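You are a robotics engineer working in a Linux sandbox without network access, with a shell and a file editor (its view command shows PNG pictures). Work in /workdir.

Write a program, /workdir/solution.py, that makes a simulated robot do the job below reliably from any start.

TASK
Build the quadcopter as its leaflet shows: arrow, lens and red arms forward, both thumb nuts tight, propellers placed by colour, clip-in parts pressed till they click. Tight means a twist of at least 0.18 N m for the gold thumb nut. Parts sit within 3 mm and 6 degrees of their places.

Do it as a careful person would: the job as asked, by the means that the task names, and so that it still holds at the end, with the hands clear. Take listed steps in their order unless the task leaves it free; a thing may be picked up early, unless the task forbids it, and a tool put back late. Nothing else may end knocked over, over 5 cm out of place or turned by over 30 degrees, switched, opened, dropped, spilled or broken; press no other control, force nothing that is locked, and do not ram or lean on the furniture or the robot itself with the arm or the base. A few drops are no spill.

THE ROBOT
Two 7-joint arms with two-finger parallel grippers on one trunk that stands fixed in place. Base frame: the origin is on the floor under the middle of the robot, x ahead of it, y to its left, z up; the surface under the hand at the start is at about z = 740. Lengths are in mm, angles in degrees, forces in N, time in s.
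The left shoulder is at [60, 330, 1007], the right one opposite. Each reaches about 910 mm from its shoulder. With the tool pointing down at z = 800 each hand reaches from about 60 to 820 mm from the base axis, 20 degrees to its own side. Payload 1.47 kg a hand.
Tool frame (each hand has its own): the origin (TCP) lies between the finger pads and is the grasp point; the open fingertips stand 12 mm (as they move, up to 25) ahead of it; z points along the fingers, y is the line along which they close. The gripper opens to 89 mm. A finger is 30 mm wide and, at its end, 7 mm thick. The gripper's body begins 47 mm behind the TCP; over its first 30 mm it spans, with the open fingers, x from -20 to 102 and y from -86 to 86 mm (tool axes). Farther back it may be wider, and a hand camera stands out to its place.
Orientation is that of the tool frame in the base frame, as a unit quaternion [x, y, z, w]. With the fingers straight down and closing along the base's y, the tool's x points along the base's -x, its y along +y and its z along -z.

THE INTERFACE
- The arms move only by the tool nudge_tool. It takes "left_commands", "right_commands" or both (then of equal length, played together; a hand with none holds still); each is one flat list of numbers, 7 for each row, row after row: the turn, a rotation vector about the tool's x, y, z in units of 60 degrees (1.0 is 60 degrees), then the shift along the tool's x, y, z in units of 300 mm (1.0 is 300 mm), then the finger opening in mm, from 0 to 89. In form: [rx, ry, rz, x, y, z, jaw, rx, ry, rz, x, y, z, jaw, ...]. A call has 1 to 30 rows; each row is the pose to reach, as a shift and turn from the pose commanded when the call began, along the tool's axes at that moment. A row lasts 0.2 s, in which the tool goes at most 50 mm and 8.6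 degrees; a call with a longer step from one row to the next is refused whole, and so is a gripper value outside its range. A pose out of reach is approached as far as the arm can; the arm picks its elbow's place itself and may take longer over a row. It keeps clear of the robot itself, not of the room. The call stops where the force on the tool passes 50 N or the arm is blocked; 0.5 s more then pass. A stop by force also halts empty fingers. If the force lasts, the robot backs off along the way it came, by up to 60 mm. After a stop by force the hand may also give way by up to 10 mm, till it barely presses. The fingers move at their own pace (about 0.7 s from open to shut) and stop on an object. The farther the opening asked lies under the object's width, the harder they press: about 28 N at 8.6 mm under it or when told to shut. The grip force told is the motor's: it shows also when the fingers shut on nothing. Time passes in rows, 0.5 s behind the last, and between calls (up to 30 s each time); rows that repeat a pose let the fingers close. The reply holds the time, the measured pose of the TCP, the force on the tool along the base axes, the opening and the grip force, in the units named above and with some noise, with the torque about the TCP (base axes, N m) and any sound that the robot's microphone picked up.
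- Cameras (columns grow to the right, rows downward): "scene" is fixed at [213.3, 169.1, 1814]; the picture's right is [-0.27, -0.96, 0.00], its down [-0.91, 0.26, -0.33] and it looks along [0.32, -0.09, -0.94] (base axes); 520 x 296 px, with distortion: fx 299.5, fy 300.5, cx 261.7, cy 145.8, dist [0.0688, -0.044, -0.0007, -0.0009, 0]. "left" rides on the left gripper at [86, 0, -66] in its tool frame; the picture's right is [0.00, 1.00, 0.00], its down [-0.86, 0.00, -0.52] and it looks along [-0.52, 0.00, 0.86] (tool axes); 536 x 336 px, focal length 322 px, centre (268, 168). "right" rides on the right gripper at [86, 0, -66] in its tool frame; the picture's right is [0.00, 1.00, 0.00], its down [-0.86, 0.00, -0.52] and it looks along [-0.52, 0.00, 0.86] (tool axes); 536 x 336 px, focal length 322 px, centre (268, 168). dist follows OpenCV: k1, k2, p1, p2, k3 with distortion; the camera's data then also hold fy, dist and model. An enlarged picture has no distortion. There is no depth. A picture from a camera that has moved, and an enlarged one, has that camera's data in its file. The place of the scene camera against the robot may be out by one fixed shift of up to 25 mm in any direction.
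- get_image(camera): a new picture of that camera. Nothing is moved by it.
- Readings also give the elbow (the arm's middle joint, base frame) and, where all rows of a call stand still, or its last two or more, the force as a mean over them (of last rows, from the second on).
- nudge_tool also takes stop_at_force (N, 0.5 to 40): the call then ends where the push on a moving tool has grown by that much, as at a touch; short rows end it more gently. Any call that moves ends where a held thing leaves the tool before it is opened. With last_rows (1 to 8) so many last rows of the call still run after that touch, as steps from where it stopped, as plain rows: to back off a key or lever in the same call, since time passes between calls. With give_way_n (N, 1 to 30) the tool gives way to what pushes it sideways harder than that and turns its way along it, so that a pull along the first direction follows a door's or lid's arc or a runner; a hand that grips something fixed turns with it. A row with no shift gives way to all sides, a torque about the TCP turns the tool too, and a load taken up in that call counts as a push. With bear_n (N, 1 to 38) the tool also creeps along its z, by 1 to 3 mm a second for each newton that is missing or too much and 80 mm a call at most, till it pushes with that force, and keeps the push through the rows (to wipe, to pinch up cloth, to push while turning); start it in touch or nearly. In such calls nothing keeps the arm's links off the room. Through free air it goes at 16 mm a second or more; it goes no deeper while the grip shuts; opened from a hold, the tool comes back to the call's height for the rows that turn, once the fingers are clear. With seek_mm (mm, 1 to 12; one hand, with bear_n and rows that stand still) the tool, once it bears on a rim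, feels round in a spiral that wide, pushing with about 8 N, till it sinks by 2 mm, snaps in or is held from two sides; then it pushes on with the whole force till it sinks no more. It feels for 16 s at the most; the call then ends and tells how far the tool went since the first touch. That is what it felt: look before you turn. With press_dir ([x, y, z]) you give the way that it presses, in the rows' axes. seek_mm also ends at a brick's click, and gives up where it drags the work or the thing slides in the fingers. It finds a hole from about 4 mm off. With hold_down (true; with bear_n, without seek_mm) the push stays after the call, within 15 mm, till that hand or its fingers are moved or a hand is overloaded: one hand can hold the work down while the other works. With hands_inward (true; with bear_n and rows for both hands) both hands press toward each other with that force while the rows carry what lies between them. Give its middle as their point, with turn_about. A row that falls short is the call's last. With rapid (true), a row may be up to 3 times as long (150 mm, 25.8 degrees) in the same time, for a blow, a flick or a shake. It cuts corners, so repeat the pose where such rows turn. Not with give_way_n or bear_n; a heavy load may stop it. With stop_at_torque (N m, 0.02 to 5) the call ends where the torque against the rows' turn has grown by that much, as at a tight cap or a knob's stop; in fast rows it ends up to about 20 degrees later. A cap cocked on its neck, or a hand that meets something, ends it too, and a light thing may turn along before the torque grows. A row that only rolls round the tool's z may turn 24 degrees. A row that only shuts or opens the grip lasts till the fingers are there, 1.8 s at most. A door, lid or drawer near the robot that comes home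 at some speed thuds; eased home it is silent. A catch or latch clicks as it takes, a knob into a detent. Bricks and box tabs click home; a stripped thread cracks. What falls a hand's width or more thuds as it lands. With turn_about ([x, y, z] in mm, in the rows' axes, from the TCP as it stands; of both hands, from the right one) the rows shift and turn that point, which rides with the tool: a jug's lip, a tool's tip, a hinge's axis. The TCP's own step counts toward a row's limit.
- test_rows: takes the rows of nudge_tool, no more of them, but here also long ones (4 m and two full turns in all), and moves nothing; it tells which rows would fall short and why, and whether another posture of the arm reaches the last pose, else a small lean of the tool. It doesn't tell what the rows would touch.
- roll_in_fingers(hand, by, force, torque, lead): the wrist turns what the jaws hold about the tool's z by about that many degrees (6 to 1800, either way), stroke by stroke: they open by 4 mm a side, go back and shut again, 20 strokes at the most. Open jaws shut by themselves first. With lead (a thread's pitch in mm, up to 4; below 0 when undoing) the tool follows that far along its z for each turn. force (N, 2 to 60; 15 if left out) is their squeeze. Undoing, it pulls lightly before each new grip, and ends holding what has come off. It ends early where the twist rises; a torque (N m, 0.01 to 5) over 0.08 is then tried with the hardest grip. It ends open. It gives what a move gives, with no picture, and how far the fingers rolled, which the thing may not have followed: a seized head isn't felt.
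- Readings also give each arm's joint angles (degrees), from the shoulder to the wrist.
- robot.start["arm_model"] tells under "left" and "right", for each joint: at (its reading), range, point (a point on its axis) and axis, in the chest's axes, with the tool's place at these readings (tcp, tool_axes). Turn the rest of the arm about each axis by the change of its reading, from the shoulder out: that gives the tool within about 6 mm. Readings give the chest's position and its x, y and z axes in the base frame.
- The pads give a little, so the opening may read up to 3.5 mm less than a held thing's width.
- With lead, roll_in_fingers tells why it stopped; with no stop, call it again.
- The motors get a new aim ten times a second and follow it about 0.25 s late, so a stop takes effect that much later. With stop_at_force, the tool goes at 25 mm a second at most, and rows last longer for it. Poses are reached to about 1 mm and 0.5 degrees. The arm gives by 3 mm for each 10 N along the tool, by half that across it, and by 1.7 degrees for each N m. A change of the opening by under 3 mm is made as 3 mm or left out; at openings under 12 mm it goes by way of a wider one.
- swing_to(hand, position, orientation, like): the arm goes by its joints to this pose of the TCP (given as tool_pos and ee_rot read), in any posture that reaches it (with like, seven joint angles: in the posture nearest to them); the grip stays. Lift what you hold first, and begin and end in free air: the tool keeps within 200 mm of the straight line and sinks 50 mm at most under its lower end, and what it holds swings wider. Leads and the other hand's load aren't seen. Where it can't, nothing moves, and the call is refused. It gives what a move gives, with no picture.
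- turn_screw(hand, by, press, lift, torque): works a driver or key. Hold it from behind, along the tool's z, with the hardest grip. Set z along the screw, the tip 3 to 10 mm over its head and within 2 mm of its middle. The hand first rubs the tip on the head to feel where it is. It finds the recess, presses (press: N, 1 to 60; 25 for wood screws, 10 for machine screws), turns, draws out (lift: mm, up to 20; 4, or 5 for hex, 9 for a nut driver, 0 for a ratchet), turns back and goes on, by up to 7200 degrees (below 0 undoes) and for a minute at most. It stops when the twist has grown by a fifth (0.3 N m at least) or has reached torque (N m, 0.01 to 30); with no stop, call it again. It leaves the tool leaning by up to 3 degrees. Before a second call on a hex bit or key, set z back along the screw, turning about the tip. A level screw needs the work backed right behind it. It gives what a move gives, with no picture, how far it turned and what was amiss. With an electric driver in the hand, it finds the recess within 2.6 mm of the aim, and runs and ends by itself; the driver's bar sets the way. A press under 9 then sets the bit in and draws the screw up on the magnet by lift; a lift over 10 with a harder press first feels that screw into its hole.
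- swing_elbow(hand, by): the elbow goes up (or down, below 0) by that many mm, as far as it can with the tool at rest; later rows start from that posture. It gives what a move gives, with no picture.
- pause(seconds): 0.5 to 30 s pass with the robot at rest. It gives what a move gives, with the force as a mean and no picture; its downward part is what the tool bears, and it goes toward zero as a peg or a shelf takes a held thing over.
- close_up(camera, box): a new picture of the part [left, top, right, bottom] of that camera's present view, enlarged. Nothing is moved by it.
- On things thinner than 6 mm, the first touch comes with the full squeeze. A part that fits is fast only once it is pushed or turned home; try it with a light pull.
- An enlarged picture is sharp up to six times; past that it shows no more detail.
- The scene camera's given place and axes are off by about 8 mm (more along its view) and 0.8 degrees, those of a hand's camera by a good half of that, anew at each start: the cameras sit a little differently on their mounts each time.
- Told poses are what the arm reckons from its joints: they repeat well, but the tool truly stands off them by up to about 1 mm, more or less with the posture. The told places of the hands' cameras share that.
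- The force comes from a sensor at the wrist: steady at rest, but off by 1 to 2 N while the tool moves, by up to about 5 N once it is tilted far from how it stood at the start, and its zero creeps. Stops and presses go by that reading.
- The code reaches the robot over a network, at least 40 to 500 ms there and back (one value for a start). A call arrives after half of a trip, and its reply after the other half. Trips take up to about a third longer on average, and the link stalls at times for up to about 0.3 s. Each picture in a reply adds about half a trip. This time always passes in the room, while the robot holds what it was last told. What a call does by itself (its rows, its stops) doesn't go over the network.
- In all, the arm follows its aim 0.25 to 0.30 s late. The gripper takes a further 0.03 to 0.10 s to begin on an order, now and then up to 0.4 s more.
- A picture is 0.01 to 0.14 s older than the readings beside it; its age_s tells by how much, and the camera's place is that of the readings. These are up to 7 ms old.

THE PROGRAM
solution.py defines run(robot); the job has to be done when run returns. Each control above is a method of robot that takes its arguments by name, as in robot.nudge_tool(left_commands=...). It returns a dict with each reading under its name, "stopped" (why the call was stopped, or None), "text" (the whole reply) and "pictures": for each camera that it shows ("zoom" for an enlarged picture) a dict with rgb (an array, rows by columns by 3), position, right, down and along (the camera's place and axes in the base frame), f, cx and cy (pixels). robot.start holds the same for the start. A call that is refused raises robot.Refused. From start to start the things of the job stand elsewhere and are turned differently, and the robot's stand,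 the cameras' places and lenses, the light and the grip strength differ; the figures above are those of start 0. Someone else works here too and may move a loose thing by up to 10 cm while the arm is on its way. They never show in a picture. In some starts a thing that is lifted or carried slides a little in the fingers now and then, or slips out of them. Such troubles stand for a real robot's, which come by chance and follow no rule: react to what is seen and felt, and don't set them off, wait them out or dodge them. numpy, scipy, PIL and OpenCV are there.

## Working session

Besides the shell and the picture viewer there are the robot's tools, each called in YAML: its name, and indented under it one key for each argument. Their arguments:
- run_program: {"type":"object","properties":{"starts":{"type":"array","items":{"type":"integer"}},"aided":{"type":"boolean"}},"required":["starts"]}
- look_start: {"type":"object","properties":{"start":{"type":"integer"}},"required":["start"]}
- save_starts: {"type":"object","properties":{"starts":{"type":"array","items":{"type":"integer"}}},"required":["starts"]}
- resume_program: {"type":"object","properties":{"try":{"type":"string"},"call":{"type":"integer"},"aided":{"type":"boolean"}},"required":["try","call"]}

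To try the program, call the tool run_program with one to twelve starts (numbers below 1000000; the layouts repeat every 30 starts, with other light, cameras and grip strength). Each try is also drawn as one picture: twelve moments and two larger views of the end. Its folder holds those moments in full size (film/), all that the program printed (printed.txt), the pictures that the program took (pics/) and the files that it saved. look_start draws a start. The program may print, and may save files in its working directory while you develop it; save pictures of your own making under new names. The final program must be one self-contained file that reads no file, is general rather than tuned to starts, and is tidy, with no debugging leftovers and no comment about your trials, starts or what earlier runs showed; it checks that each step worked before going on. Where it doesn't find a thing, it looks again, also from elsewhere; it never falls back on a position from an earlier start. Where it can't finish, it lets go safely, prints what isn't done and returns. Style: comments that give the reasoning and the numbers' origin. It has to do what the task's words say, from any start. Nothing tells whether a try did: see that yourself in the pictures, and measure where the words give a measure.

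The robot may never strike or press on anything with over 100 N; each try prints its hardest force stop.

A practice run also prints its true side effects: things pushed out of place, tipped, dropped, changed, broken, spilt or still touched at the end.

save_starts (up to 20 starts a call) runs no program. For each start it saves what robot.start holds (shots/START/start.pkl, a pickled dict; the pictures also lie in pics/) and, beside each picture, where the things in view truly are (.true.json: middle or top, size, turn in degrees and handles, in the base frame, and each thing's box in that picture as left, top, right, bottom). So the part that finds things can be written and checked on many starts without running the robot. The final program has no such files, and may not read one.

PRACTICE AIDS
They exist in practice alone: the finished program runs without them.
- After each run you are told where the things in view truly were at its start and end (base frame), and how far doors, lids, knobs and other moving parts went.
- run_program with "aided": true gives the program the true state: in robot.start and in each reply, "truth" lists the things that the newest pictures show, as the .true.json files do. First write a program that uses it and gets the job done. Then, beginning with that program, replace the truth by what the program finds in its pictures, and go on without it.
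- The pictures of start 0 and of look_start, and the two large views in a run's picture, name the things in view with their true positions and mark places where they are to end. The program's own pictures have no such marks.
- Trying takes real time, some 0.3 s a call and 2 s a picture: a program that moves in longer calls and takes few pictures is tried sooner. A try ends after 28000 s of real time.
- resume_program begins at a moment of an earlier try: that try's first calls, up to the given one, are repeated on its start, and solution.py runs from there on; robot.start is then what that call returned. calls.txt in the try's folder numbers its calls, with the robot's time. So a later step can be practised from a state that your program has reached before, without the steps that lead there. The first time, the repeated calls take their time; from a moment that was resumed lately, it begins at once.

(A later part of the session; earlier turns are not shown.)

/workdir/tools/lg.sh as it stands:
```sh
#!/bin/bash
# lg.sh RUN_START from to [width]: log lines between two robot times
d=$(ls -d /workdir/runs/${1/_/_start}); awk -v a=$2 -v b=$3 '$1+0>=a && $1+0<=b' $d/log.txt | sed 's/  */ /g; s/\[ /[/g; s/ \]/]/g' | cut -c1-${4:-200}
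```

```bash
cd /workdir; sed -n 95,224p src/b_parts.py
```

```text
    """With four pegs on spacers and a holder for the mast."""
    solids = [("wood", prism(rectangle(330, 180, corner=4), 0, 8)), ("wood", prism(circle(24, 130, -60, 12), 8, 28))]
    for x in (-140, -90, -40, 10):
        solids += [("wood", prism(circle(14, x, 0, 8), 8, 14)), ("steel", prism(circle(4, x, 0, 6), 14, 25))]
    return solids


class Pinch:
    """A place where the fingers can take a part.

    middle and half give the box of the part that lies between the pads, across the line along
    which they close. cost ranks the pinches of a part; only a firm one can press the part home.
    """

    def __init__(self, middle, across, width, half, cost=0.0, firm=True):
        self.middle, self.across, self.width = np.array(middle, float), unit(across), width
        self.half, self.cost, self.firm = np.array(half, float), cost, firm


class Kind:
    """A kind of part.

    keys: the colours by which it is first noticed. rests: the part's directions that can point up
    when it lies still, the usual one first. folds: how many turns about z look the same (0 for a
    round part).
    """

    def __init__(self, name, solids, keys, count, rests, folds, pinches=()):
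        self.name, self.shape, self.keys, self.count = name, Shape(solids), keys.split(), count
        self.rests, self.folds, self.pinches = unit(rests), folds, pinches
        # On top of other things it may also lie on an edge or upside down, though hardly on end.
        ups = unit([v for v in itertools.product((0, 1, -1), repeat=3)
                    if 0 < np.abs(v).sum() < 3 and (folds or v[0] >= v[1] == 0)])
        self.tumbles = [*self.rests] + [up for up in ups
                                        if np.ptp(self.shape.points @ up) < 80 and (self.rests @ up).max() < 0.9]


def all_round(z, width, half, cost=0.0, firm=True):
    return [Pinch((0, 0, z), carry(turn(Z, a), Y), width, (0, 0, half), cost, firm) for a in range(0, 180, 15)]


HUB_PINCHES = [Pinch((0, 0, 10.3), X, 80, (0, 15, 1.7)), Pinch((0, -84, 10.3), X, 37.7, (0, 15, 1.7), 2),
               Pinch((0, 86, 10.3), X, 37.7, (0, 15, 1.7), 2)]
PLATE_PINCHES = ([Pinch((0, y, 9), X, 41, (0, 15, 5), abs(y) / 25) for y in (0, -14, 14, -28, 28)]
                 + [Pinch((x, 0, 9), Y, 75, (8, 0, 5), 0.5 + abs(x) / 25) for x in (0, -13, 13)]
                 + [Pinch((0, y, 1.5), Z, 3, (12, 8, 0), 2, False) for y in (-58, 58)])
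# The motor is an arm's heavy end: held by its root, the arm droops.
ARM_PINCHES = ([Pinch((x, 0, 27), Y, 18, (15, 0, 6), cost) for x, cost in ((-16, 0), (0, 0.3), (16, 0.6))]
               + [Pinch((-52, 0, 25), Y, 22, (15, 0, 9), 2.5), Pinch((50, 0, 28.7), Y, 31.6, (0, 0, 5), 1.5, False)]
               + [Pinch((x, 0, 34 - width / 2), Z, width, (15, 9, 0), cost, False)
                  for x, width, cost in ((18, 15, 1), (-16, 18.6, 2), (-52, 22, 4))])
# A blade is taken by its faces only: held edge to edge it would flip over between the pads.
PROPELLER_PINCHES = ([Pinch((0, 0, 7.3), Y, 15.6, (0, 0, 7)), Pinch((0, 0, 7.3), Z, 14.5, (6, 6, 0), 1, False)]
                     + [Pinch((x, 0, BLADE_LEVEL), Z, 5, (12, 6, 0), 2, False) for x in (-45, 45)]
                     + all_round(14, 15.6, 0.5, 2, False)[2::2])
BATTERY_PINCHES = ([Pinch((0, y, 17), X, 34.3, (0, 12, 7), abs(y) / 20) for y in (0, -12, 12, -24, 24)]
                   + [Pinch((0, 0, 17), Y, 67.6, (12, 0, 7), 0.6), Pinch((0, 0, 13), Z, 26.4, (14, 20, 0), 1, False)])
NUT_PINCHES = (all_round(16.9, 25.7, 4.8) + all_round(5.5, 15.9, 5.3, 0.5, False)
               + [Pinch((0, 0, 11), Z, 21.5, (6, 6, 0), 2, False)])
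CAMERA_PINCHES = [Pinch((0, 0, 21), X, 25.7, (0, 9, 8)), Pinch((0, 5, 20.5), Y, 31.7, (6, 0, 6), 1.5),
                  Pinch((0, 0, 15.1), Z, 30.2, (10, 9, 0), 1, False)]
MAST_PINCHES = all_round(76.3, 43.6, 5) + all_round(40, 7.5, 15, 1, False)
CONTROLLER_PINCHES = [Pinch((0, 0, 11), X, 32, (0, 13, 4)), Pinch((0, 0, 11), Y, 32, (13, 0, 4)),
                      Pinch((0, 0, 5), X, 32, (0, 13, 4), 0.5, False), Pinch((0, 0, 5), Y, 32, (13, 0, 4), 0.5, False),
                      Pinch((0, 0, 8), Z, 16, (13, 13, 0), 1, False)]

ARM_BOARD = Kind("arm board", arm_board_solids(), "wood", 1, [Z], 2)
PROPELLER_BOARD = Kind("propeller board", propeller_board_solids(), "wood", 1, [Z], 2)
HUB = Kind("hub plate", hub_solids(), "teal", 1, [Z], 1, HUB_PINCHES)
PLATE = Kind("top plate", plate_solids(), "teal", 1, [Z], 2, PLATE_PINCHES)
RED_ARM = Kind("red arm", arm_solids("red"), "red", 2, [Z, Y, -Y], 1, ARM_PINCHES)
WHITE_ARM = Kind("white arm", arm_solids("white"), "white", 2, [Z, Y, -Y], 1, ARM_PINCHES)
ORANGE = Kind("orange propeller", propeller_solids("orange", -1), "orange", 2, [Z, Y, -Z], 2, PROPELLER_PINCHES)
GREEN = Kind("green propeller", propeller_solids("green", 1), "green", 2, [Z, Y, -Z], 2, PROPELLER_PINCHES)
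BATTERY = Kind("battery", battery_solids(), "gold", 1, [Z, X, -X, Y, -Y, -Z], 2, BATTERY_PINCHES)
NUT = Kind("thumb nut", nut_solids(), "gold", 2, [Z, -Z, X], 0, NUT_PINCHES)
CAMERA = Kind("nose camera", camera_solids(), "blue", 1, [Z, X, -X, Y, -Y, -Z], 1, CAMERA_PINCHES)
MAST = Kind("GPS mast", mast_solids(), "black", 1, [X, (1, 0, 0.25), -Z], 0, MAST_PINCHES)
CONTROLLER = Kind("flight controller", controller_solids(), "white green black", 1, [Z, X, -X, Y, -Y, -Z], 1, CONTROLLER_PINCHES)
PROPELLERS, ARMS = [ORANGE, GREEN], [RED_ARM, WHITE_ARM]
# Large things come first, so that their pixels are not taken for small ones.
PARTS = [HUB, PLATE, RED_ARM, WHITE_ARM, ORANGE, GREEN, BATTERY, NUT, CAMERA, MAST, CONTROLLER]
BOARDS = [ARM_BOARD, PROPELLER_BOARD]
# Turns that leave a part's outline nearly the same; only a close look tells them apart.
TWINS = {kind: [turned_about(np.eye(4), Z * BLADE_LEVEL, turn(X, over)) for over in (0, 180)] for kind in PROPELLERS}
TWINS[CONTROLLER] = [turned_about(np.eye(4), CONTROLLER.shape.middle, turn(Z, angle) @ turn(X, over))
                     for angle in range(0, 360, 90) for over in (0, 180)]


# ---------------------------------------------------------------------------
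# The hand, in the tool frame
# ---------------------------------------------------------------------------
LENS = pose((86.4, 0, -66.1), Rotation.from_matrix([[0, -0.8559, -0.5171], [1, 0, 0], [0, -0.5171, 0.8559]]).as_matrix())


def tip_reach(opening):
    """How far the fingertips stand ahead of the TCP; felt by touching the bench."""
    return float(np.interp(opening, [0, 20, 35, 50, 70, 89], [24.6, 25, 24.3, 22.5, 18.2, 12]))


def finger_solids(opening):
    """Pad, its backing and the links of both fingers."""
    tip, half = tip_reach(opening), opening / 2
    elbow = np.interp(opening, [0, 20, 89], [56, 62, 88]), np.interp(opening, [0, 20, 89], [-38, -42, -68])
    solids = []
    for s in (-1, 1):
        solids += [prism(rectangle(30, 7, 0, s * (half + 3.5)), tip - 40, tip),
                   prism(rectangle(18, 6.5, 0, s * (half + 10.2)), tip - 40, tip - 8),
                   prism(rectangle(30, 17, 0, s * (half + 8.5)), tip - 54, tip - 39),
                   [(x, s * y, z) for x in (-11, 11) for y, z in (
                       (half + 17, tip - 42), (half + 5, tip - 50), elbow, (50, -88))]]
    return [("black", solid) for solid in solids]


def hand_solids(opening):
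    """The fingers, the gripper's body with its plug, the camera on its stalk, and the wrist."""
    body = level(rectangle(44, 106), -46) + level(rectangle(76, 100), -155)
    stalk = prism(rectangle(36, 30, 88), -92, -50) + level(rectangle(10, 12, 35), -140)
    return finger_solids(opening) + [("body", solid) for solid in (
        body, stalk, prism(rectangle(30, 32, -42), -118, -82), prism(circle(100, sides=8), -290, -155))]


@functools.lru_cache(maxsize=None)
def fingers(opening):
    return Shape(finger_solids(opening))


@functools.lru_cache(maxsize=None)
def whole_hand(opening):
    return Shape(hand_solids(opening))
```

```bash
cd /workdir; bash tools/lg.sh 036_224 985 1215 150; echo ------; bash tools/lg.sh 036_224 1530 1660 150
```

```text
 988 straighten(2) #374
 996 fit quad [93, 94] 0.62/1343 d[-3.4 0.2 1.2] r[-0.1 -0.1 -0.6] 
 996 fit red arm [93, 94] 0.77/598 d[-1.1 -2.1 0.6] r[0. -0.3 -1.5] 
 996 ASKEW front right arm -3.4
 996 fit red arm [93, 94] 0.79/468 d[-1.3 0.3 0.3] r[0.2 -0.2 0.] 
 996 ASKEW front left arm 0.3
 996 fit white arm [93, 94] 0.86/664 d[-0.9 -0.1 0.3] r[0. -0.2 -0.9] 
 996 ASKEW rear left arm -0.8
 996 fit white arm [93, 94] 0.84/604 d[-0. 1.1 0.1] r[-0. -0.1 1.3] 
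 996 ASKEW rear right arm 2.3
 996 turn_back(red arm@[488.1 105.1 741.3] y58 t0) #378
 996 on_beam(red arm@[488.1 105.1 741.3] y58 t0) -> (Pick(left w18 mid[16. 0. 27.] lean0 inpart0 roll84 spare8 cost-0.4), Pick(right w38 mid[0. -84. 1
1004 grip(Pick(right w38 mid[0. -84. 10.3] lean15 inpart15 roll79 spare6 cost-2.0), [0]) #381
1008 fit hub plate [95] 0.95/131 d[0.1 -0.2 -0.1] r[0.2 -0. 0.] 
1014 grip(Pick(left w18 mid[16. 0. 27.] lean1 inpart0 roll85 spare8 cost-0.4), [0]) #386
1018 fit red arm [96] 0.86/318 d[1.5 0.3 -1.4] r[-0.1 0.7 0.2] 
1023 fit quad [97] 0.68/101 d[1. -0.5 -0.3] r[-0.1 -0. 0.6] 
1023 fit red arm [97] 0.77/12 d[0. -0. -0.] r[-0. 0. -0.] 
1023 ASKEW front right arm -3.5
1025 fit quad [98] 0.68/101 d[0.4 0.4 -0.2] r[-0.1 -0. 0.8] 
1025 fit red arm [98] 0.81/87 d[0.9 -0. -0.3] r[-0. 0.2 -0.1] 
1025 ASKEW front right arm -3.6
1027 fit quad [99] 0.63/97 d[-0.2 0.3 -0.] r[-0. -0. 1.1] 
1027 fit red arm [99] 0.85/88 d[-0.6 -0.1 -0.1] r[0. 0. -0.2] 
1027 ASKEW front right arm -3.9
1029 fit quad [100] 0.65/102 d[-0.6 0.7 0.1] r[-0. -0. 0.9] 
1029 fit red arm [100] 0.74/81 d[-0.4 -0.2 -0.1] r[-0. 0. -0.3] 
1029 ASKEW front right arm -4.2
1031 empty_hands() #400
1054 fit quad [101, 102] 0.55/1183 d[-2.5 -1.3 1.4] r[-0. -0. -2.5] 
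1054 fit red arm [101, 102] 0.73/564 d[-0.7 -0.4 0.3] r[-0. -0.2 0.2] 
1054 ASKEW front left arm 0.1
1054 fit white arm [101, 102] 0.76/504 d[-0.5 0.2 0.1] r[0. -0.1 -0.7] 
1054 ASKEW rear left arm -1.2
1054 fit white arm [101, 102] 0.83/643 d[0.2 0. 0.1] r[0. -0. 0.] 
1054 ASKEW rear right arm 2.4
1054 fit red arm [101, 102] 0.73/520 d[-0.1 0.5 0.2] r[0.1 -0.1 0.6] 
1054 ASKEW front right arm -3.3
1054 turn_back(red arm@[484.9 104.8 741.2] y59 t0) #411
1054 on_beam(red arm@[484.9 104.8 741.2] y59 t0) -> (Pick(left w18 mid[16. 0. 27.] lean0 inpart0 roll86 spare8 cost-0.4), Pick(right w38 mid[0. -84. 1
1058 grip(Pick(right w38 mid[0. -84. 10.3] lean15 inpart15 roll80 spare6 cost-2.0), [0]) #413
1062 fit hub plate [103] 0.94/131 d[-0.3 0.3 -0.2] r[0.2 -0. -0.2] 
1067 grip(Pick(left w18 mid[16. 0. 27.] lean0 inpart0 roll85 spare8 cost-0.4), [0]) #418
1071 fit red arm [104] 0.85/312 d[1.4 0.3 -1.3] r[-0.2 0.6 0.2] 
1076 fit quad [105] 0.69/95 d[0.8 -0.5 -0.2] r[-0. -0. 0.4] 
1076 fit red arm [105] 0.99/17 d[1.4 0.2 -0.3] r[0. 0.2 0.2] 
1076 ASKEW front right arm -2.9
1078 fit quad [106] 0.65/94 d[0.4 0.3 -0.2] r[-0.1 -0. 0.8] 
1078 fit red arm [106] 0.89/40 d[-0.6 -0.4 -0.] r[-0. 0. -0.4] 
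1078 ASKEW front right arm -3.6
1080 fit quad [107] 0.64/95 d[-0.1 0.1 0.] r[-0. -0. 1.] 
1080 fit red arm [107] 0.86/78 d[-0.2 0.1 -0.] r[-0. -0. -0.] 
1080 ASKEW front right arm -3.5
1082 fit quad [108] 0.67/102 d[-0.4 0.6 -0.] r[-0. -0. 1.] 
1082 fit red arm [108] 0.81/69 d[-0.5 -0.5 -0.] r[-0. -0. -0.4] 
1082 ASKEW front right arm -4.3
1084 empty_hands() #432
1107 fit quad [109, 110] 0.60/1324 d[-3.4 -0.2 1.4] r[0. -0. -2.] 
1107 fit red arm [109, 110] 0.74/571 d[0.3 0.1 0.2] r[-0. -0.1 -0.1] 
1107 ASKEW front left arm 0.1
1107 fit white arm [109, 110] 0.82/540 d[-0. -0.1 0.2] r[0. -0.1 0.4] 
1107 ASKEW rear left arm -1.0
1107 fit white arm [109, 110] 0.87/679 d[-0.1 0. 0.1] r[0. -0. 0.1] 
1107 ASKEW rear right arm 2.5
1107 turn_back(white arm@[520.9 -27. 741.1] y-27 t0) #443
1107 on_beam(white arm@[520.9 -27. 741.1] y-27 t0) -> (Pick(right w18 mid[16. 0. 27.] lean0 inpart0 roll-59 spare8 cost-0.4), Pick(left w38 mid[0. 86.
1117 grip(Pick(left w38 mid[0. 86. 10.3] lean15 inpart15 roll-47 spare6 cost-2.2), [0]) #446
1120 fit hub plate [111] 0.72/177 d[0.5 -1. -0.2] r[-0. -0. -0.2] 
1126 grip(Pick(right w18 mid[16. 0. 27.] lean0 inpart0 roll-59 spare8 cost-0.4), [0]) #451
1130 fit white arm [112] 0.90/318 d[-0.9 0.1 -0.3] r[-0. -0.1 -0.] 
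1134 fit quad [113] 0.28/23 d[0.1 0.2 -0.] r[0. 0. -0.] 
1134 empty_hands() #458
1155 fit quad [114, 115] 0.61/1265 d[-1.9 1.5 1.2] r[-0. -0.1 -0.] 
1155 fit red arm [114, 115] 0.77/406 d[0.3 0.2 0.1] r[0.1 -0. -0.1] 
1155 ASKEW front left arm 0.2
1155 fit white arm [114, 115] 0.86/658 d[0.4 -0.1 0.3] r[0. -0.1 0.2] 
1155 ASKEW rear left arm -1.0
1155 fit white arm [114, 115] 0.82/450 d[-0.4 0.1 -0.] r[-0. 0. -0.1] 
1155 ASKEW rear right arm 2.5
1155 turn_back(white arm@[519. -27. 741.1] y-27 t0) #469
1155 on_beam(white arm@[519. -27. 741.1] y-27 t0) -> (Pick(right w18 mid[16. 0. 27.] lean0 inpart0 roll-59 spare8 cost-0.4), Pick(left w38 mid[0. 86. 
1162 grip(Pick(left w38 mid[0. 86. 10.3] lean15 inpart15 roll-47 spare6 cost-2.2), [0]) #471
1168 fit hub plate [116] 0.77/187 d[0.9 -0.9 -0.2] r[-0. -0. -0.2] 
1172 grip(Pick(right w18 mid[16. 0. 27.] lean0 inpart0 roll-59 spare8 cost-0.4), [0]) #476
1176 fit white arm [117] 0.89/317 d[-0.2 -0.5 -0.3] r[0. 0.1 0.] 
1182 fit quad [118] 0.38/28 d[-0.1 2. 0.2] r[-0. 0. 0.1] 
1182 empty_hands() #483
1202 fit quad [119, 120] 0.64/1315 d[-1.8 1.1 1.3] r[-0. -0.1 -0.4] 
1202 fit red arm [119, 120] 0.81/437 d[0.1 0.3 0.1] r[0.1 -0.1 0.1] 
1202 ASKEW front left arm 0.6
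1202 fit white arm [119, 120] 0.84/640 d[0.1 0.2 -0.] r[0. 0. 0.1] 
1202 ASKEW rear left arm -0.7
1202 mount(battery) #494
1202 locate(battery@[410.6 -379.8 741.4] y90 t0, right) #494
1210 fit battery [121, 122] 0.75/448 d[0. 0.4 -0.6] r[0.2 0.3 -0.] 
1210 recognise battery ('0.75/447', '[410.2 -379.8 740.8] y90 t0')
1210 take(Pick(right w34 mid[0. 0. 17.] lean0 inpart0 roll8 spare8 cost0.4), [2]) #498
1210 grip(Pick(right w34 mid[0. 0. 17.] lean0 inpart0 roll8 spare8 cost0.4), [2]) #498
1214 fit battery [123] 0.89/234 d[0.1 -0.3 -0.1] r[-0.6 0. 0.1] 
1214 fit battery [121, 122, 123] 0.80/687 d[-0.2 0.2 0.1] r[0.5 0.5 -0.] 
------
1530 #696 nudge_tool heard: snap F [-2.9 -1.7 17.2] open 16.1
1531 PUSH 1.4:1 1.1:3 0.9:4 0.9:6 0.8:8 0.7:10 0.7:12 0.6:15 0.6:15 -0.4:17 -0.4:10 CLICK
1535 straighten(2.8) #699
1544 fit quad [156, 157] 0.57/1215 d[0.1 -0. 0.7] r[-0.1 0. 0.2] 
1544 fit red arm [156, 157] 0.62/371 d[-1.3 -0.2 0.5] r[0. -0.3 -0.2] 
1544 ASKEW front right arm -2.8
1544 fit red arm [156, 157] 0.72/269 d[-1.3 -0.4 0.1] r[-0. -0. -0.2] 
1544 ASKEW front left arm -0.3
1544 fit white arm [156, 157] 0.75/440 d[-0.4 -0.2 0.2] r[0. -0.1 -0.2] 
1544 ASKEW rear left arm -0.7
1544 fit white arm [156, 157] 0.78/339 d[0. 0.2 0.] r[-0. -0. 0.6] 
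1544 ASKEW rear right arm 4.6
1544 turn_back(white arm@[517.9 -28.5 740.4] y-27 t0) #703
1544 on_beam(white arm@[517.9 -28.5 740.4] y-27 t0) -> (Pick(right w18 mid[16. 0. 27.] lean0 inpart0 roll-59 spare8 cost-0.4), Pick(left w38 mid[0. 86
1552 grip(Pick(left w38 mid[0. 86. 10.3] lean15 inpart15 roll-49 spare6 cost-0.7), [0]) #705
1555 fit hub plate [158] 0.79/105 d[0.7 0.8 0.3] r[0. -0. -0.2] 
1561 grip(Pick(right w18 mid[16. 0. 27.] lean0 inpart0 roll-59 spare8 cost-0.4), [0]) #710
1565 fit white arm [159] 0.81/217 d[0.1 -0.5 -0.2] r[-0. -0.1 0.2] 
1570 fit quad [160] 0.60/46 d[-0.4 -0.1 0.1] r[-0. 0. -1.4] 
1570 fit white arm [160] 0.85/76 d[0.5 2.4 0.2] r[-0. -0.2 1.9] 
1570 ASKEW rear right arm 8.7
1570 empty_hands() #717
1590 fit quad [161, 162] 0.54/1179 d[-0.6 -0.4 0.6] r[-0.1 0. 1.5] 
1590 fit red arm [161, 162] 0.66/396 d[0.1 0.1 0.7] r[0. -0.4 0.3] 
1590 ASKEW front right arm -2.5
1590 fit red arm [161, 162] 0.77/335 d[-0.1 0.4 0.2] r[0.1 -0.1 -0.1] 
1590 ASKEW front left arm 0.1
1590 fit white arm [161, 162] 0.74/430 d[-0.1 0.1 0.2] r[0. -0.1 0.2] 
1590 ASKEW rear left arm -0.4
1590 fit white arm [161, 162] 0.78/365 d[-0.5 -2. 0.2] r[-0. -0.1 -1.4] 
1590 ASKEW rear right arm 5.3
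1590 turn_back(white arm@[517.6 -28.2 740.6] y-27 t0) #728
1590 on_beam(white arm@[517.6 -28.2 740.6] y-27 t0) -> (Pick(right w18 mid[16. 0. 27.] lean0 inpart0 roll-59 spare8 cost-0.4), Pick(left w38 mid[0. 86
1597 grip(Pick(left w38 mid[0. 86. 10.3] lean15 inpart15 roll-49 spare6 cost-0.7), [0]) #730
1601 fit hub plate [163] 0.70/99 d[0.7 -0.4 -0.1] r[-0. 0.1 -0.1] 
1606 grip(Pick(right w18 mid[16. 0. 27.] lean0 inpart0 roll-59 spare8 cost-0.4), [0]) #735
1610 fit white arm [164] 0.81/213 d[-0.1 0.1 -0.] r[-0. -0.1 0.1] 
1615 fit quad [165] 0.62/44 d[-0.2 0.5 0.1] r[-0. 0. -1.2] 
1615 fit white arm [165] 0.84/66 d[0.8 1.7 0.1] r[-0. -0.1 1.2] 
1615 ASKEW rear right arm 8.1
1615 empty_hands() #742
1636 fit quad [166, 167] 0.55/1197 d[-0.6 -0.1 0.5] r[-0.1 0. 1.5] 
1636 fit red arm [166, 167] 0.70/420 d[0.3 0.1 0.4] r[0. -0.2 -0.4] 
1636 ASKEW front right arm -2.7
1636 fit red arm [166, 167] 0.77/356 d[0. -0.2 0.1] r[0. -0. 0.] 
1636 ASKEW front left arm -0.0
1636 fit white arm [166, 167] 0.72/419 d[0. -0.1 -0.] r[0. 0. -0.1] 
1636 ASKEW rear left arm -0.6
1636 empty_hands() #753
```

```bash
cd /workdir; sed -n 1,94p src/b_parts.py
```

```text
# ---------------------------------------------------------------------------
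# The kit. All measures were taken from enlarged pictures of its parts. Each part's z points up
# and its y forward when it is in place, and its origin lies in its underside.
# ---------------------------------------------------------------------------
def disc(diameter, z, x=0.0, y=0.0):
    """A hole's mouth, as a flat mark."""
    return "hole", prism(circle(diameter, x, y, 12), z, z + 0.02)


def level(outline, z):
    return [(x, y, z) for x, y in outline]


def hub_solids():
    plate = [prism(outline, 8.6, 12) for outline in (
        rectangle(79.8, 60), rectangle(59.7, 131.7, corner=4), rectangle(37.7, 204.6, 0, 2.5, 4))]
    plate += [carry(turn(Z, a), prism(rectangle(29.7, 137.6, corner=4), 8.6, 12)) for a in (45, -45)]
    pins = [carry(turn(Z, a), prism(circle(5, r, 0, 8), 12, 29)) for a in (45, 135, 225, 315) for r in (37.5, 58.5)]
    studs = [prism(circle(6, 0, y, 8), 12, 48.5) for y in (-56, 56)]
    return ([("black", solid) for solid in plate] + [("steel", solid) for solid in pins + studs]
            + walls(36.55, 36.55, 1.85, 12, 17.3) + walls(32.7, 28.5, 2.95, 12, 21.5, 90)
            + [("teal", prism(circle(17.7, 0, -87), 12, 33.2)), disc(8.3, 33.2, 0, -87),
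               ("white", prism([(-8.3, 25.8), (8.3, 25.8), (0, 44.5)], 12, 12.8)),
               ("foot", prism(rectangle(14, 186), 0, 8.6))])


def arm_solids(colour):
    """x runs outward; the holes at -62.5 and -41.5 go on the pins, the motor stands at 50."""
    beam = prism([(-34.6, -9), (-34.6, 9)], 15, 34) + prism([(38, -9), (38, 9)], 22.6, 34)
    dots = [("copper", carry(shift(50) @ turn(Z, a), prism(circle(3.9, 8.85, 0, 10), 52.4, 52.42))) for a in range(0, 360, 60)]
    return [(colour, prism(rectangle(35.2, 21.9, -52.2, 0, 2), 12.1, 34)), (colour, beam),
            (colour, prism(circle(31.6, 50), 23.5, 34)), ("foot", prism(rectangle(8, 10, 51), 0, 23.5)),
            ("steel", prism(circle(26, 50), 34, 37.6)), ("black", prism(circle(27.4, 50), 37.6, 48.9)),
            ("pale", prism(circle(27.4, 50), 48.9, 49.7) + level(circle(22.7, 50), 52.4)),
            ("steel", prism(circle(5, 50, 0, 8), 52.4, 62)), disc(5.7, 34, -62.5), disc(5.7, 34, -41.5)] + dots


BLADE_LEVEL = 5.25  # 2 mm under the middle of a propeller's hub, which alone tells its top from its underside


def propeller_solids(colour, hand):
    """The blades lie along x; hand is the sense of their pitch."""
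    stations = [(7, 6.6, 4), (13, 9.2, 4.6), (20, 16.1, 6.3), (28, 18.5, 5.5), (40, 16.4, 3.6), (58, 11.1, 1.6),
                (76, 5.9, 0.7)]  # radius, chord, rise across the chord
    cuts = [[(r, u * chord / 2, BLADE_LEVEL + hand * u * rise / 2 + v / 2) for u in (-1, 1) for v in (-1, 1)]
            for r, chord, rise in stations]
    blades = [(colour, carry(turn(Z, a), cuts[i] + cuts[i + 1])) for a in (0, 180) for i in range(len(cuts) - 1)]
    return [(colour, bevelled(circle(15.6), 0, 14.5, 0.3)), disc(5.2, 14.5), disc(5.2, -0.02)] + blades


def plate_solids():
    corners = [(45.9, 43.5), (44.2, 47), (17.3, 66.8), (14.3, 67.8)]
    outline = [(a * x, b * y) for a in (-1, 1) for b in (-1, 1) for x, y in corners]
    return [("black", prism(outline, 0, 3))] + walls(41.05, 74.9, 3.1, 3, 14)


def controller_solids():
    return [("dark", bevelled(rectangle(32, 32, corner=3), 0, 16, 1)), ("green", prism(rectangle(32, 32, corner=3), -0.02, 0)),
            ("white", prism([(-9.2, 0.9), (9.2, 0.9), (0, 13.1)], 16, 16.02)),
            ("white", prism(rectangle(6.2, 9, 0, -3.6), 16, 16.02))]


def battery_solids():
    def piece(width, height, y0, y1):
        return carry(shift(z=13) @ turn(X, -90), prism(rectangle(width, height, corner=2), y0, y1))
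    return [("gold", piece(34.3, 26.4, -27, 27)), ("black", piece(33.7, 26, 27, 33.8)),
            ("black", piece(33.7, 26, -33.8, -27))]


def camera_solids():
    lens = carry(shift(z=20.5) @ turn(X, -90), prism(circle(13.8), 10, 20.8))
    return [("blue", bevelled(rectangle(25.7, 21.7, corner=2), 0, 30.2, 1)), ("black", lens)]


def nut_solids():
    return [("gold", prism(circle(25.7), 12, 21.7)), ("gold", prism(circle(15.9), 0.2, 12)),
            disc(6.6, 21.7), disc(6.6, 0.18)]


def mast_solids():
    return [("black", prism(circle(7.5, sides=12), 1, 71) + level(circle(5.5, sides=12), 0)),
            ("black", level(circle(7.5, sides=12), 66.6) + level(circle(15.2, sides=12), 71.1)),
            ("black", prism(circle(43.6), 71.1, 81.4) + level(circle(37.7), 84.4))]


def arm_board_solids():
    """With the block for the arms' roots and two rails for the top plate."""
    return [("wood", prism(rectangle(330, 170, corner=4), 0, 8)), ("wood", prism(rectangle(216, 42, -49, -51), 8, 20)),
            ("wood", prism(rectangle(86, 10, 111, 35), 8, 18)), ("wood", prism(rectangle(86, 10, 111, -35), 8, 18))]


def propeller_board_solids():
```

```bash
cd /workdir; python3 tools/vf.py 036_224 97 100 113 160 -s 1.5; sed -n 380,402p runs/036_start224/calls.txt | cut -c1-260
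```

```text
380 1002.8 s swing_to
381 1004.1 s nudge_tool
382 1007.0 s swing_to
383 1008.5 s nudge_tool
384 1008.8 s close_up
385 1012.2 s nudge_tool
386 1014.2 s nudge_tool
387 1015.6 s nudge_tool
388 1016.7 s swing_to
389 1018.0 s nudge_tool
390 1018.3 s close_up
391 1021.8 s nudge_tool
392 1023.1 s nudge_tool
393 1023.4 s get_image
394 1025.0 s nudge_tool
395 1025.3 s get_image
396 1026.9 s nudge_tool
397 1027.2 s get_image
398 1028.8 s nudge_tool
399 1029.1 s get_image
400 1030.7 s nudge_tool
401 1032.0 s nudge_tool
402 1033.9 s nudge_tool
```

View /workdir/view/m.png

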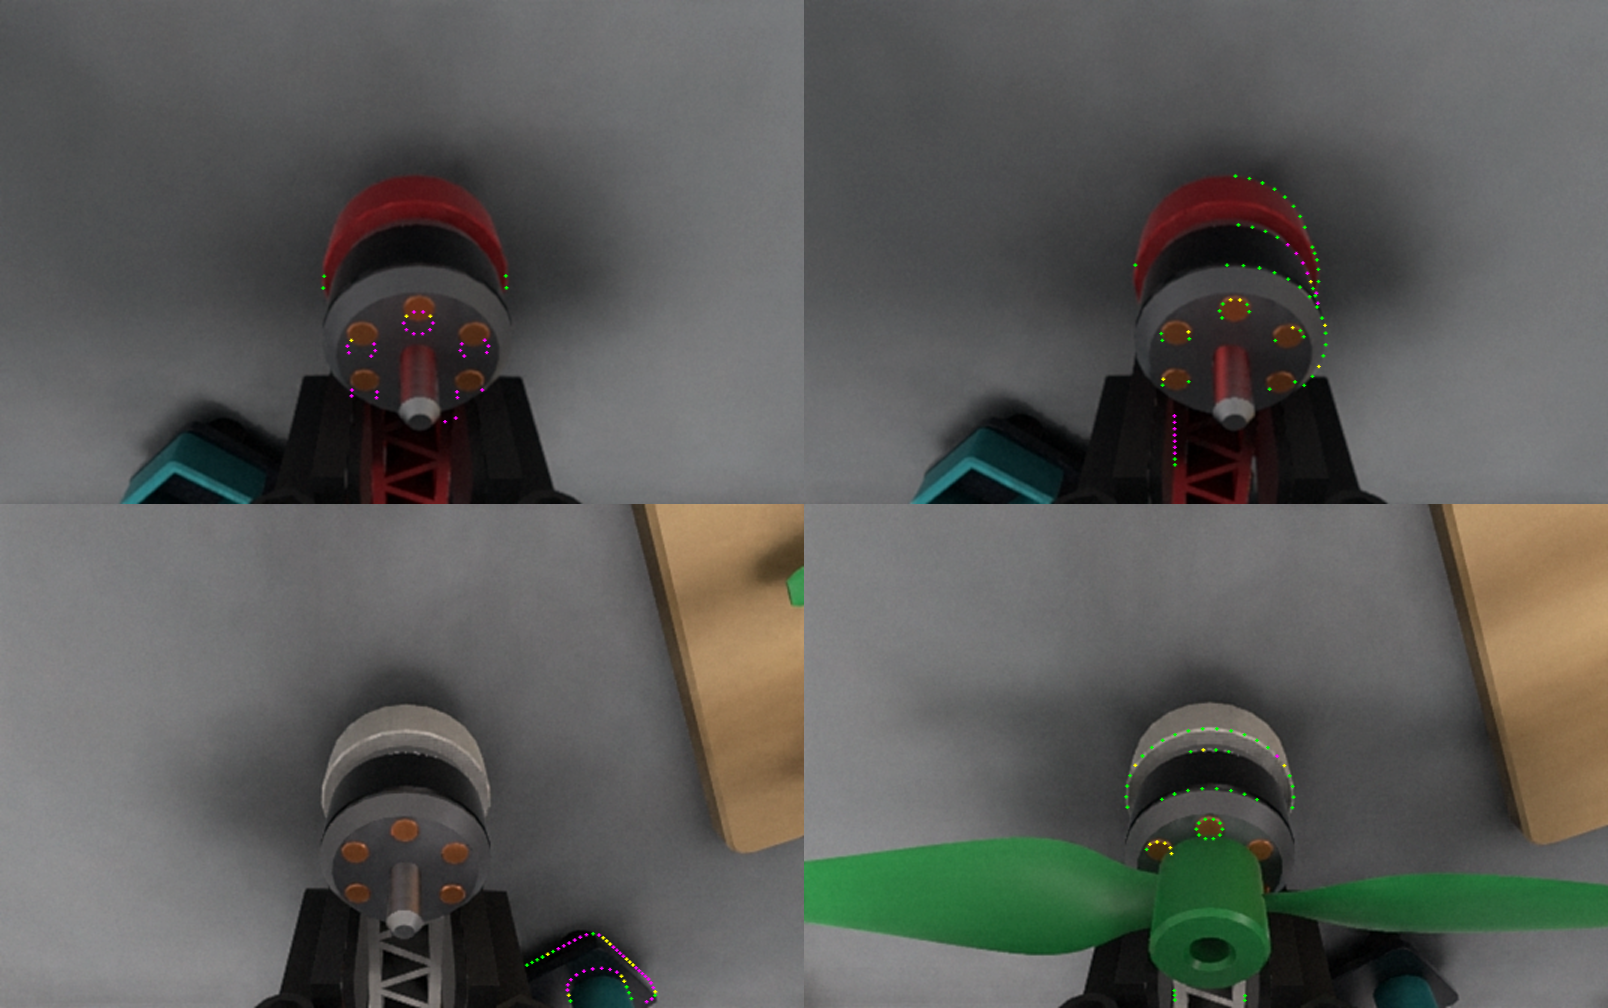

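```bash
cd /workdir; for s in 217 218 219 220 221 222; do echo "== $s"; grep -h "ASKEW\|turn_back\|straighten(\|tighten(\|roll_in" runs/036_start$s/log.txt | sed 's/  */ /g; s/front right arm/fR/; s/front left arm/fL/; s/rear left arm/rL/; s/rear right arm/rR/; s/ASKEW //' | awk '{ if ($0 ~ /turn_back/) printf "\n  TB "; else if ($0 ~ /straighten/) printf "\n STR(%s) ", $1; else if ($0 ~ /tighten/) printf "\n T "; else if ($0 ~ /roll_in/) { match($0,/rolled: *-?[0-9.]+/); printf "[%s] ", substr($0,RSTART+7,RLENGTH-7) } else printf "%s:%s%s ", $1, $2, $3 }'; echo; done; grep -h roll_in runs/036_start224/log.txt | cut -c1-420
```

```text
== 217

 T [ 1050.0] [ 900.0] [ 298.0] 
 T [ 1050.0] [ 900.0] [ 247.0] 
 STR(917) 926:fR1.0 926:fL1.0 926:rL-1.6 926:rR-2.1 
  TB 946:rR-1.2 948:rR-1.0 949:rR-0.7 972:fR0.7 972:fL0.9 972:rL-1.9 972:rR-1.8 
 STR(1334) 1342:fR0.4 1342:fL0.4 1342:rL-1.9 1342:rR-1.7 
== 218

 T [ 1060.0] [ 900.0] [ 245.0] 
 T [ 1060.0] [ 900.0] [ 185.0] 
 STR(826) 834:fR1.4 834:fL0.4 834:rL-1.1 834:rR-0.7 
 STR(1215) 1224:fR0.8 1224:fL-0.0 1224:rL-2.0 1224:rR-2.2 
== 219

 T [ 1050.0] [ 1080.0] [ 100.0] 
 T [ 1060.0] [ 1080.0] [ 50.0] 
 STR(884) 892:fR-2.1 892:fL-3.0 892:rL-1.8 892:rR0.8 
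  TB 917:fL-1.2 918:fL-0.8 935:fR-2.4 935:rL-1.8 935:rR0.7 935:fL-3.2 
  TB 958:fL-1.6 959:fL-0.8 975:fR-2.3 975:rL-1.5 975:rR0.8 
  TB 993:fR-2.8 995:fR-3.0 996:fR-2.9 997:fR-3.1 1018:rL-1.8 1018:rR0.6 1018:fR-2.5 
  TB 1037:fR-2.7 1038:fR-2.8 1039:fR-2.5 1040:fR-3.0 1062:rL-1.7 1062:rR0.8 
 STR(1385) 1393:fR-1.7 1393:fL-3.2 1393:rL-2.0 1393:rR1.3 
  TB 1405:fR-1.5 1405:rL-1.7 1405:rR1.5 1405:fL-3.1 
  TB 1416:fR-1.5 1416:rL-1.7 1416:rR1.4 
== 220

 T [ 1060.0] [ 900.0] [ 246.0] 
 T [ 1060.0] [ 900.0] [ 185.0] 
 STR(781) 788:fR0.4 788:fL1.9 788:rL2.2 788:rR1.7 
  TB 806:rL1.5 807:rL-0.6 827:fR0.3 827:fL1.8 827:rR1.5 827:rL1.7 
 STR(1126) 1134:fR0.3 1134:fL1.5 1134:rL1.6 1134:rR1.0 
== 221

 T [ 1060.0] [ 940.0] [ 211.0] 
 T [ 1050.0] [ 900.0] [ 263.0] 
 STR(876) 884:fR-3.4 884:fL-2.4 884:rL2.7 884:rR1.8 
  TB 910:fR-4.0 912:fR-3.8 914:fR-2.8 915:fR-1.1 938:fL-2.3 938:rL2.8 938:rR1.9 938:fR1.4 
  TB 962:rL2.4 964:rL1.1 966:rL-0.3 986:fL-2.1 986:rR1.9 986:fR1.5 986:rL-0.5 
  TB 1012:fL-2.0 1014:fL-2.1 1015:fL-1.9 1017:fL-1.9 1039:rR2.0 1039:fR1.5 1039:fL-2.1 1039:rL-0.6 
  TB 1063:fL-1.4 1064:fL-1.9 1066:fL-1.8 1067:fL-1.9 1091:rR1.9 1091:fR1.4 1091:rL-0.6 
 STR(1483) 1492:fR1.6 1492:fL-2.1 1492:rL0.0 1492:rR1.9 
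== 222

 T [ 1060.0] [ 900.0] [ 314.0] 
 T [ 1060.0] [ 900.0] [ 175.0] 
 STR(807) 814:fR-0.2 814:fL-0.2 814:rL-0.2 814:rR-1.5 
 STR(1222) 1230:fR-0.7 1230:fL-0.6 1230:rL-1.5 1230:rR-3.1 
  TB 1256:rR-3.5 1257:rR0.5 1280:fR0.5 1280:fL0.8 1280:rL-0.6 1280:rR0.6 
 658   #321 roll_in_fingers fingers rolled: 1060.0 | strokes: 7 F [0.  0.7 0.3] open 38.4
 719   #322 roll_in_fingers fingers rolled: 900.0 | strokes: 6 F [0.2 0.7 0.3] open 37.2
 754   #323 roll_in_fingers fingers rolled: 284.0 | strokes: 4 | stopped: the twist at the wrist rose to the torque asked for F [0.1 0.9 0.2] open 36.3
 892   #366 roll_in_fingers fingers rolled: 1090.0 | strokes: 7 F [-0.3 -0.3 -0.3] open 37.2
 952   #367 roll_in_fingers fingers rolled: 900.0 | strokes: 6 F [-0.2 -0.3 -0.5] open 36.3
 977   #368 roll_in_fingers fingers rolled: 146.0 | strokes: 3 | stopped: the twist at the wrist rose to the torque asked for F [ 0.  -0.3 -0.4] open 37.2
```

```bash
cd /workdir; cat src/d_motion.py
```

```text
# ---------------------------------------------------------------------------
# The arms
# ---------------------------------------------------------------------------
TABLE = 740.0
BENCH_EDGE, WALL = 200.0, 975.0  # the least x of the bench top's near edge, and of the wall behind it
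DOWN = pose(R=np.diag([1.0, -1, -1]))  # fingers down, the camera on the side of +x


class Trouble(Exception):
    """A step went wrong in a way that a fresh look and another try may mend."""


def tool_at(p, yaw, along=-Z):
    """A tool pose: first set fingers down with the camera toward yaw, then leaned to point along."""
    return pose(p) @ swing(-Z, along) @ turn(Z, yaw) @ DOWN


def yaw_of(T):
    return heading((swing(T[:3, 2], -Z) @ T)[:3, 0])


def wrist_of(T):
    """The wrist's place for one or many tool poses."""
    return T[..., :3, 3] - 250 * T[..., :3, 2]


class Linkage:
    """An arm's joints, for telling beforehand which poses it reaches and in what posture."""

    def __init__(self, model, chest):
        self.at, self.range = np.array(model["at"]), np.array(model["range"])
        self.points, self.axes = carry(chest, model["point"]), unit(model["axis"]) @ chest[:3, :3].T
        self.tool = chest @ pose(model["tcp"], Rotation.from_matrix(np.array(model["tool_axes"]).T).as_matrix())
        self.shoulder, self.sense = self.points[0], np.sign(self.axes[0, 2])

    def forward(self, joints):
        """The tool's pose, and its turn and shift for a radian of each joint."""
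        R, p, axes, points = np.eye(3), np.zeros(3), [], []
        for angle, point, axis in zip(np.radians(joints - self.at), self.points, self.axes):
            axes.append(R @ axis)
            points.append(R @ point + p)
            R = R @ cv2.Rodrigues(axis * angle)[0]
            p = points[-1] - R @ point
        T = pose(p, R) @ self.tool
        return T, np.hstack([axes, np.cross(axes, T[:3, 3] - np.array(points))]).T

    def roll(self, T):
        """Nearly the last joint's angle: how far the camera is turned from facing away from the shoulder."""
        return wrap(yaw_of(T) - self.bearing(T))

    def bearing(self, T):
        return heading(wrist_of(T) - self.shoulder)

    def span(self, T):
        """How far out from the shoulder the wrist stands."""
        return norm((wrist_of(T) - self.shoulder)[:2])

    def posture(self, T):
        """Joint angles that reach T with the elbow up and some room to spare, or None."""
        wrist, girdle = wrist_of(T), abs(self.shoulder[1])
        # 725 mm are upper arm, forearm and the wrist's offset, all in line; 165 mm keep the wrist off the shoulders.
        nearest = self.shoulder[0], np.clip(wrist[1], -girdle, girdle), self.shoulder[2]
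        if norm(wrist - self.shoulder) > 725 or norm(wrist - nearest) < 165:
            return None
        wish = np.array([self.sense * self.bearing(T), 20, 0, 100, 0, 80, -self.sense * self.roll(T)])
        freedom = np.array([3, 10, 1, 10, 2, 10, 10.0])  # the third and fifth joints are to stay near 0
        joints, scale = wish.copy(), np.r_[np.full(3, 200.0), np.ones(3)]
        for step in range(25):
            now, J = self.forward(joints)
            miss = scale * np.r_[twist(T @ inv(now))[:3], T[:3, 3] - now[:3, 3]]
            if norm(miss) < 0.5:
                spare = np.minimum(joints - self.range[:, 0], self.range[:, 1] - joints).min()
                # The arm is straight when the fourth joint is at about 23 degrees.
                return joints if spare > 6 and joints[3] > 30 else None
            J = scale[:, None] * J * freedom
            back = np.radians(wish - joints) / freedom * (0.3 if step < 8 else 0)
            move = np.degrees(freedom * (back + J.T @ np.linalg.solve(J @ J.T + 400 * np.eye(6), miss - J @ back)))
            joints += move * min(1, 30 / np.abs(move).max())
        return None


class Hand:
    """One arm with its camera, and the latest readings of both."""

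    def __init__(self, rig, name):
        self.rig, self.name = rig, name
        start = rig.robot.start
        self.side = 1 if name == "left" else -1
        self.arm = Linkage(start["arm_model"][name], pose(start["chest position"], np.array(start["chest axes"]).T))
        self.shoulder, self.roll = self.arm.shoulder, self.arm.roll
        self.correction, self.grey = np.eye(4), np.full(3, 135.0)
        self.bias = np.zeros(3)
        self.note(start)
        # The readings of the TCP stand off the told place of the camera by a fixed shift.
        self.bias = np.array(start["pictures"][name]["position"]) - (self.tool @ LENS)[:3, 3]
        self.note(start)
        self.jaw, self.load, self.parked = 89.0, None, False

    def note(self, reply):
        turned = Rotation.from_quat(reply[self.name + "_ee_rot"]).as_matrix()
        self.tool = pose(np.array(reply[self.name + "_tool_pos"]) + self.bias, turned)
        self.force = np.array(reply[self.name + "_ft_force"])
        self.opening = reply[self.name + "_opening"]
        self.joints = np.array(reply[self.name + "_joint angles"])

    def line(self, A, B, mm=48.0, degrees=8.3):
        """Poses from A to B. The wrist rolls the way that doesn't pass its end stop."""
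        lean = [twist(swing(-Z, T[:3, 2]))[:3] for T in (A, B)]
        spin = wrap(yaw_of(B) - yaw_of(A))
        if abs(spin) > 25:
            spin = self.roll(B) - self.roll(A) + wrap(self.arm.bearing(B) - self.arm.bearing(A))
        count = int(max(norm(B[:3, 3] - A[:3, 3]) / mm, np.hypot(spin, np.degrees(norm(lean[1] - lean[0]))) / degrees)) + 1
        while True:
            poses = [untwist(np.r_[lean[0] + (lean[1] - lean[0]) * s, A[:3, 3] + (B[:3, 3] - A[:3, 3]) * s])
                     @ turn(Z, yaw_of(A) + spin * s) @ DOWN for s in np.linspace(0, 1, count + 1)]
            if all(gap(a, b)[1] <= degrees for a, b in zip(poses, poses[1:])):
                return poses[1:]
            count += 1

    def rows(self, poses, jaw=None):
        steps = [twist(inv(self.tool) @ T) for T in poses]
        return [float(x) for v in steps for x in (*np.degrees(v[:3]) / 60, *v[3:] / 300, self.jaw if jaw is None else jaw)]

    def nudge(self, poses, **options):
        return self.rig.call("nudge_tool", **{self.name + "_commands": self.rows(poses)}, **options)

    def follow(self, goals, mm=48.0, **options):
        """Goes through the goals in straight lines; ends early where the robot stops a call."""
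        poses = [T for A, B in zip([self.tool] + goals, goals) for T in self.line(A, B, mm)]
        while True:
            # A call's rows are counted from its first pose, so it can't hold half a turn.
            count = next((i for i, T in enumerate(poses[:30]) if gap(self.tool, T)[1] > 165), 30)
            reply, poses = self.nudge(poses[:count], **options), poses[count:]
            if reply["stopped"] or not poses:
                return reply

    def swing_to(self, T, joints):
        quaternion = Rotation.from_matrix(T[:3, :3]).as_quat()
        return self.rig.call("swing_to", hand=self.name, position=(T[:3, 3] - self.bias).tolist(),
                             orientation=quaternion.tolist(), like=joints.tolist())

    def set_jaw(self, jaw):
        self.jaw = float(np.clip(jaw, 0, 89))
        return self.nudge([self.tool])

    def picture(self, points=None, margin=10):
        """A picture, enlarged round these points if they leave room for that."""
        size = self.rig.size
        box = None
        if points is not None:
            local = carry(inv(self.tool @ LENS @ self.correction), points)
            pixels = local[:, :2] / local[:, 2:] * self.rig.focal[self.name] + size / 2
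            pad = margin * self.rig.focal[self.name] / local[:, 2].min()
            low, high = np.maximum(pixels.min(0) - pad, 0), np.minimum(pixels.max(0) + pad, size)
            half = max(((high - low) / size).max(), 1 / 5) * size / 2
            middle = np.clip((low + high) / 2, half, size - half)
            if half[0] < 0.45 * size[0]:
                box = [int(v) for v in (*(middle - half), *(middle + half))]
        if box:
            data = self.rig.call("close_up", camera=self.name, box=box)["pictures"]["zoom"]
        else:
            data = self.rig.call("get_image", camera=self.name)["pictures"][self.name]
        picture = Picture(data, self.correction, self.grey)
        picture.hands = [(fingers(round(self.opening)), picture.tool)]
        return picture


def viewpoint(target, distance, yaw, pitch):
    """The tool pose whose camera faces the target from that far, pitch degrees off straight down."""
    along = carry(turn(Z, yaw) @ turn(Y, pitch), -Z)
    T = turn(Z, yaw) @ turn(Y, pitch - angle_between(LENS[:3, 2], Z)) @ DOWN
    return pose(np.asarray(target) - along * distance - carry(T, LENS[:3, 3])) @ T


class Rig:
    """The robot with its two hands."""

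    def __init__(self, robot):
        self.robot = robot
        self.clicks = 0  # how many clips hold: one snaps as it takes, and pops if it comes out again
        pictures = robot.start["pictures"]
        self.size = np.array(pictures["left"]["rgb"].shape[1::-1])
        self.focal = {name: pictures[name]["f"] for name in ("left", "right")}
        self.hands = self.left, self.right = Hand(self, "left"), Hand(self, "right")

    def other(self, hand):
        return self.right if hand is self.left else self.left

    def call(self, control, **arguments):
        reply = getattr(self.robot, control)(**arguments)
        for line in reply["text"].splitlines():
            if line.startswith("heard"):
                self.clicks += line.count("snap") - line.count("pop")
        if "left_tool_pos" in reply:
            for hand in self.hands:
                hand.note(reply)
        return reply


def calibrate(pictures, kind, T):
    """Finds how the camera truly sits on its mount from several pictures of one still thing.

    Each picture gives the thing's pose before the camera; only the right correction makes them
    all agree on one pose in the room. Returns the correction, that pose, and how many pictures served.
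    """
    correction = np.eye(4)
    mount = stiffness(0.6, (4, 4, 6))  # the stated errors of a hand's camera
    for reaches in ((8, 5, 3, 1.5), (2, 1), (1, 0.7)):
        views = []
        for picture in pictures:
            picture.camera = picture.told @ correction
            fit = fit_pose(kind.shape, T, [picture], stiffness(5, 15), reaches)
            if fit.share < 0.6:
                # Until the correction is known, the thing may show 20 mm from where it is expected.
                found = recognise(kind, [picture], T[:3, 3], 40, TABLE, [Z])
                found = found and fit_pose(kind.shape, found.T, [picture], stiffness(5, 15), (6, 3, 1.5, 1))
                fit = found if found and found.merit > fit.merit else fit
            if fit.share > 0.35:
                # The arm's own reckoning is off by some 0.4 mm and 0.07 degrees from pose to pose.
                spread = np.linalg.inv(fit.information + stiffness(5, 15)) + np.linalg.inv(stiffness(0.07, 0.4))
                views.append((picture.told, inv(picture.camera) @ fit.T, np.linalg.cholesky(np.linalg.inv(spread)).T))

        def misfit(v):
            moved, place = untwist(v[:6]), T @ untwist(v[6:])
            flat = np.r_[place[:2, 2] / np.radians(0.15), (place[2, 3] - TABLE) / 1.5]
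            return np.concatenate([root @ twist(inv(told @ moved @ seen) @ place) for told, seen, root in views]
                                  + [np.sqrt(mount) @ v[:6], flat])

        result = least_squares(misfit, np.r_[twist(correction), np.zeros(6)], loss="soft_l1", f_scale=2, x_scale="jac")
        correction, T = untwist(result.x[:6]), T @ untwist(result.x[6:])
    for picture in pictures:
        picture.camera = picture.told @ correction
    return correction, T, len(views)
```

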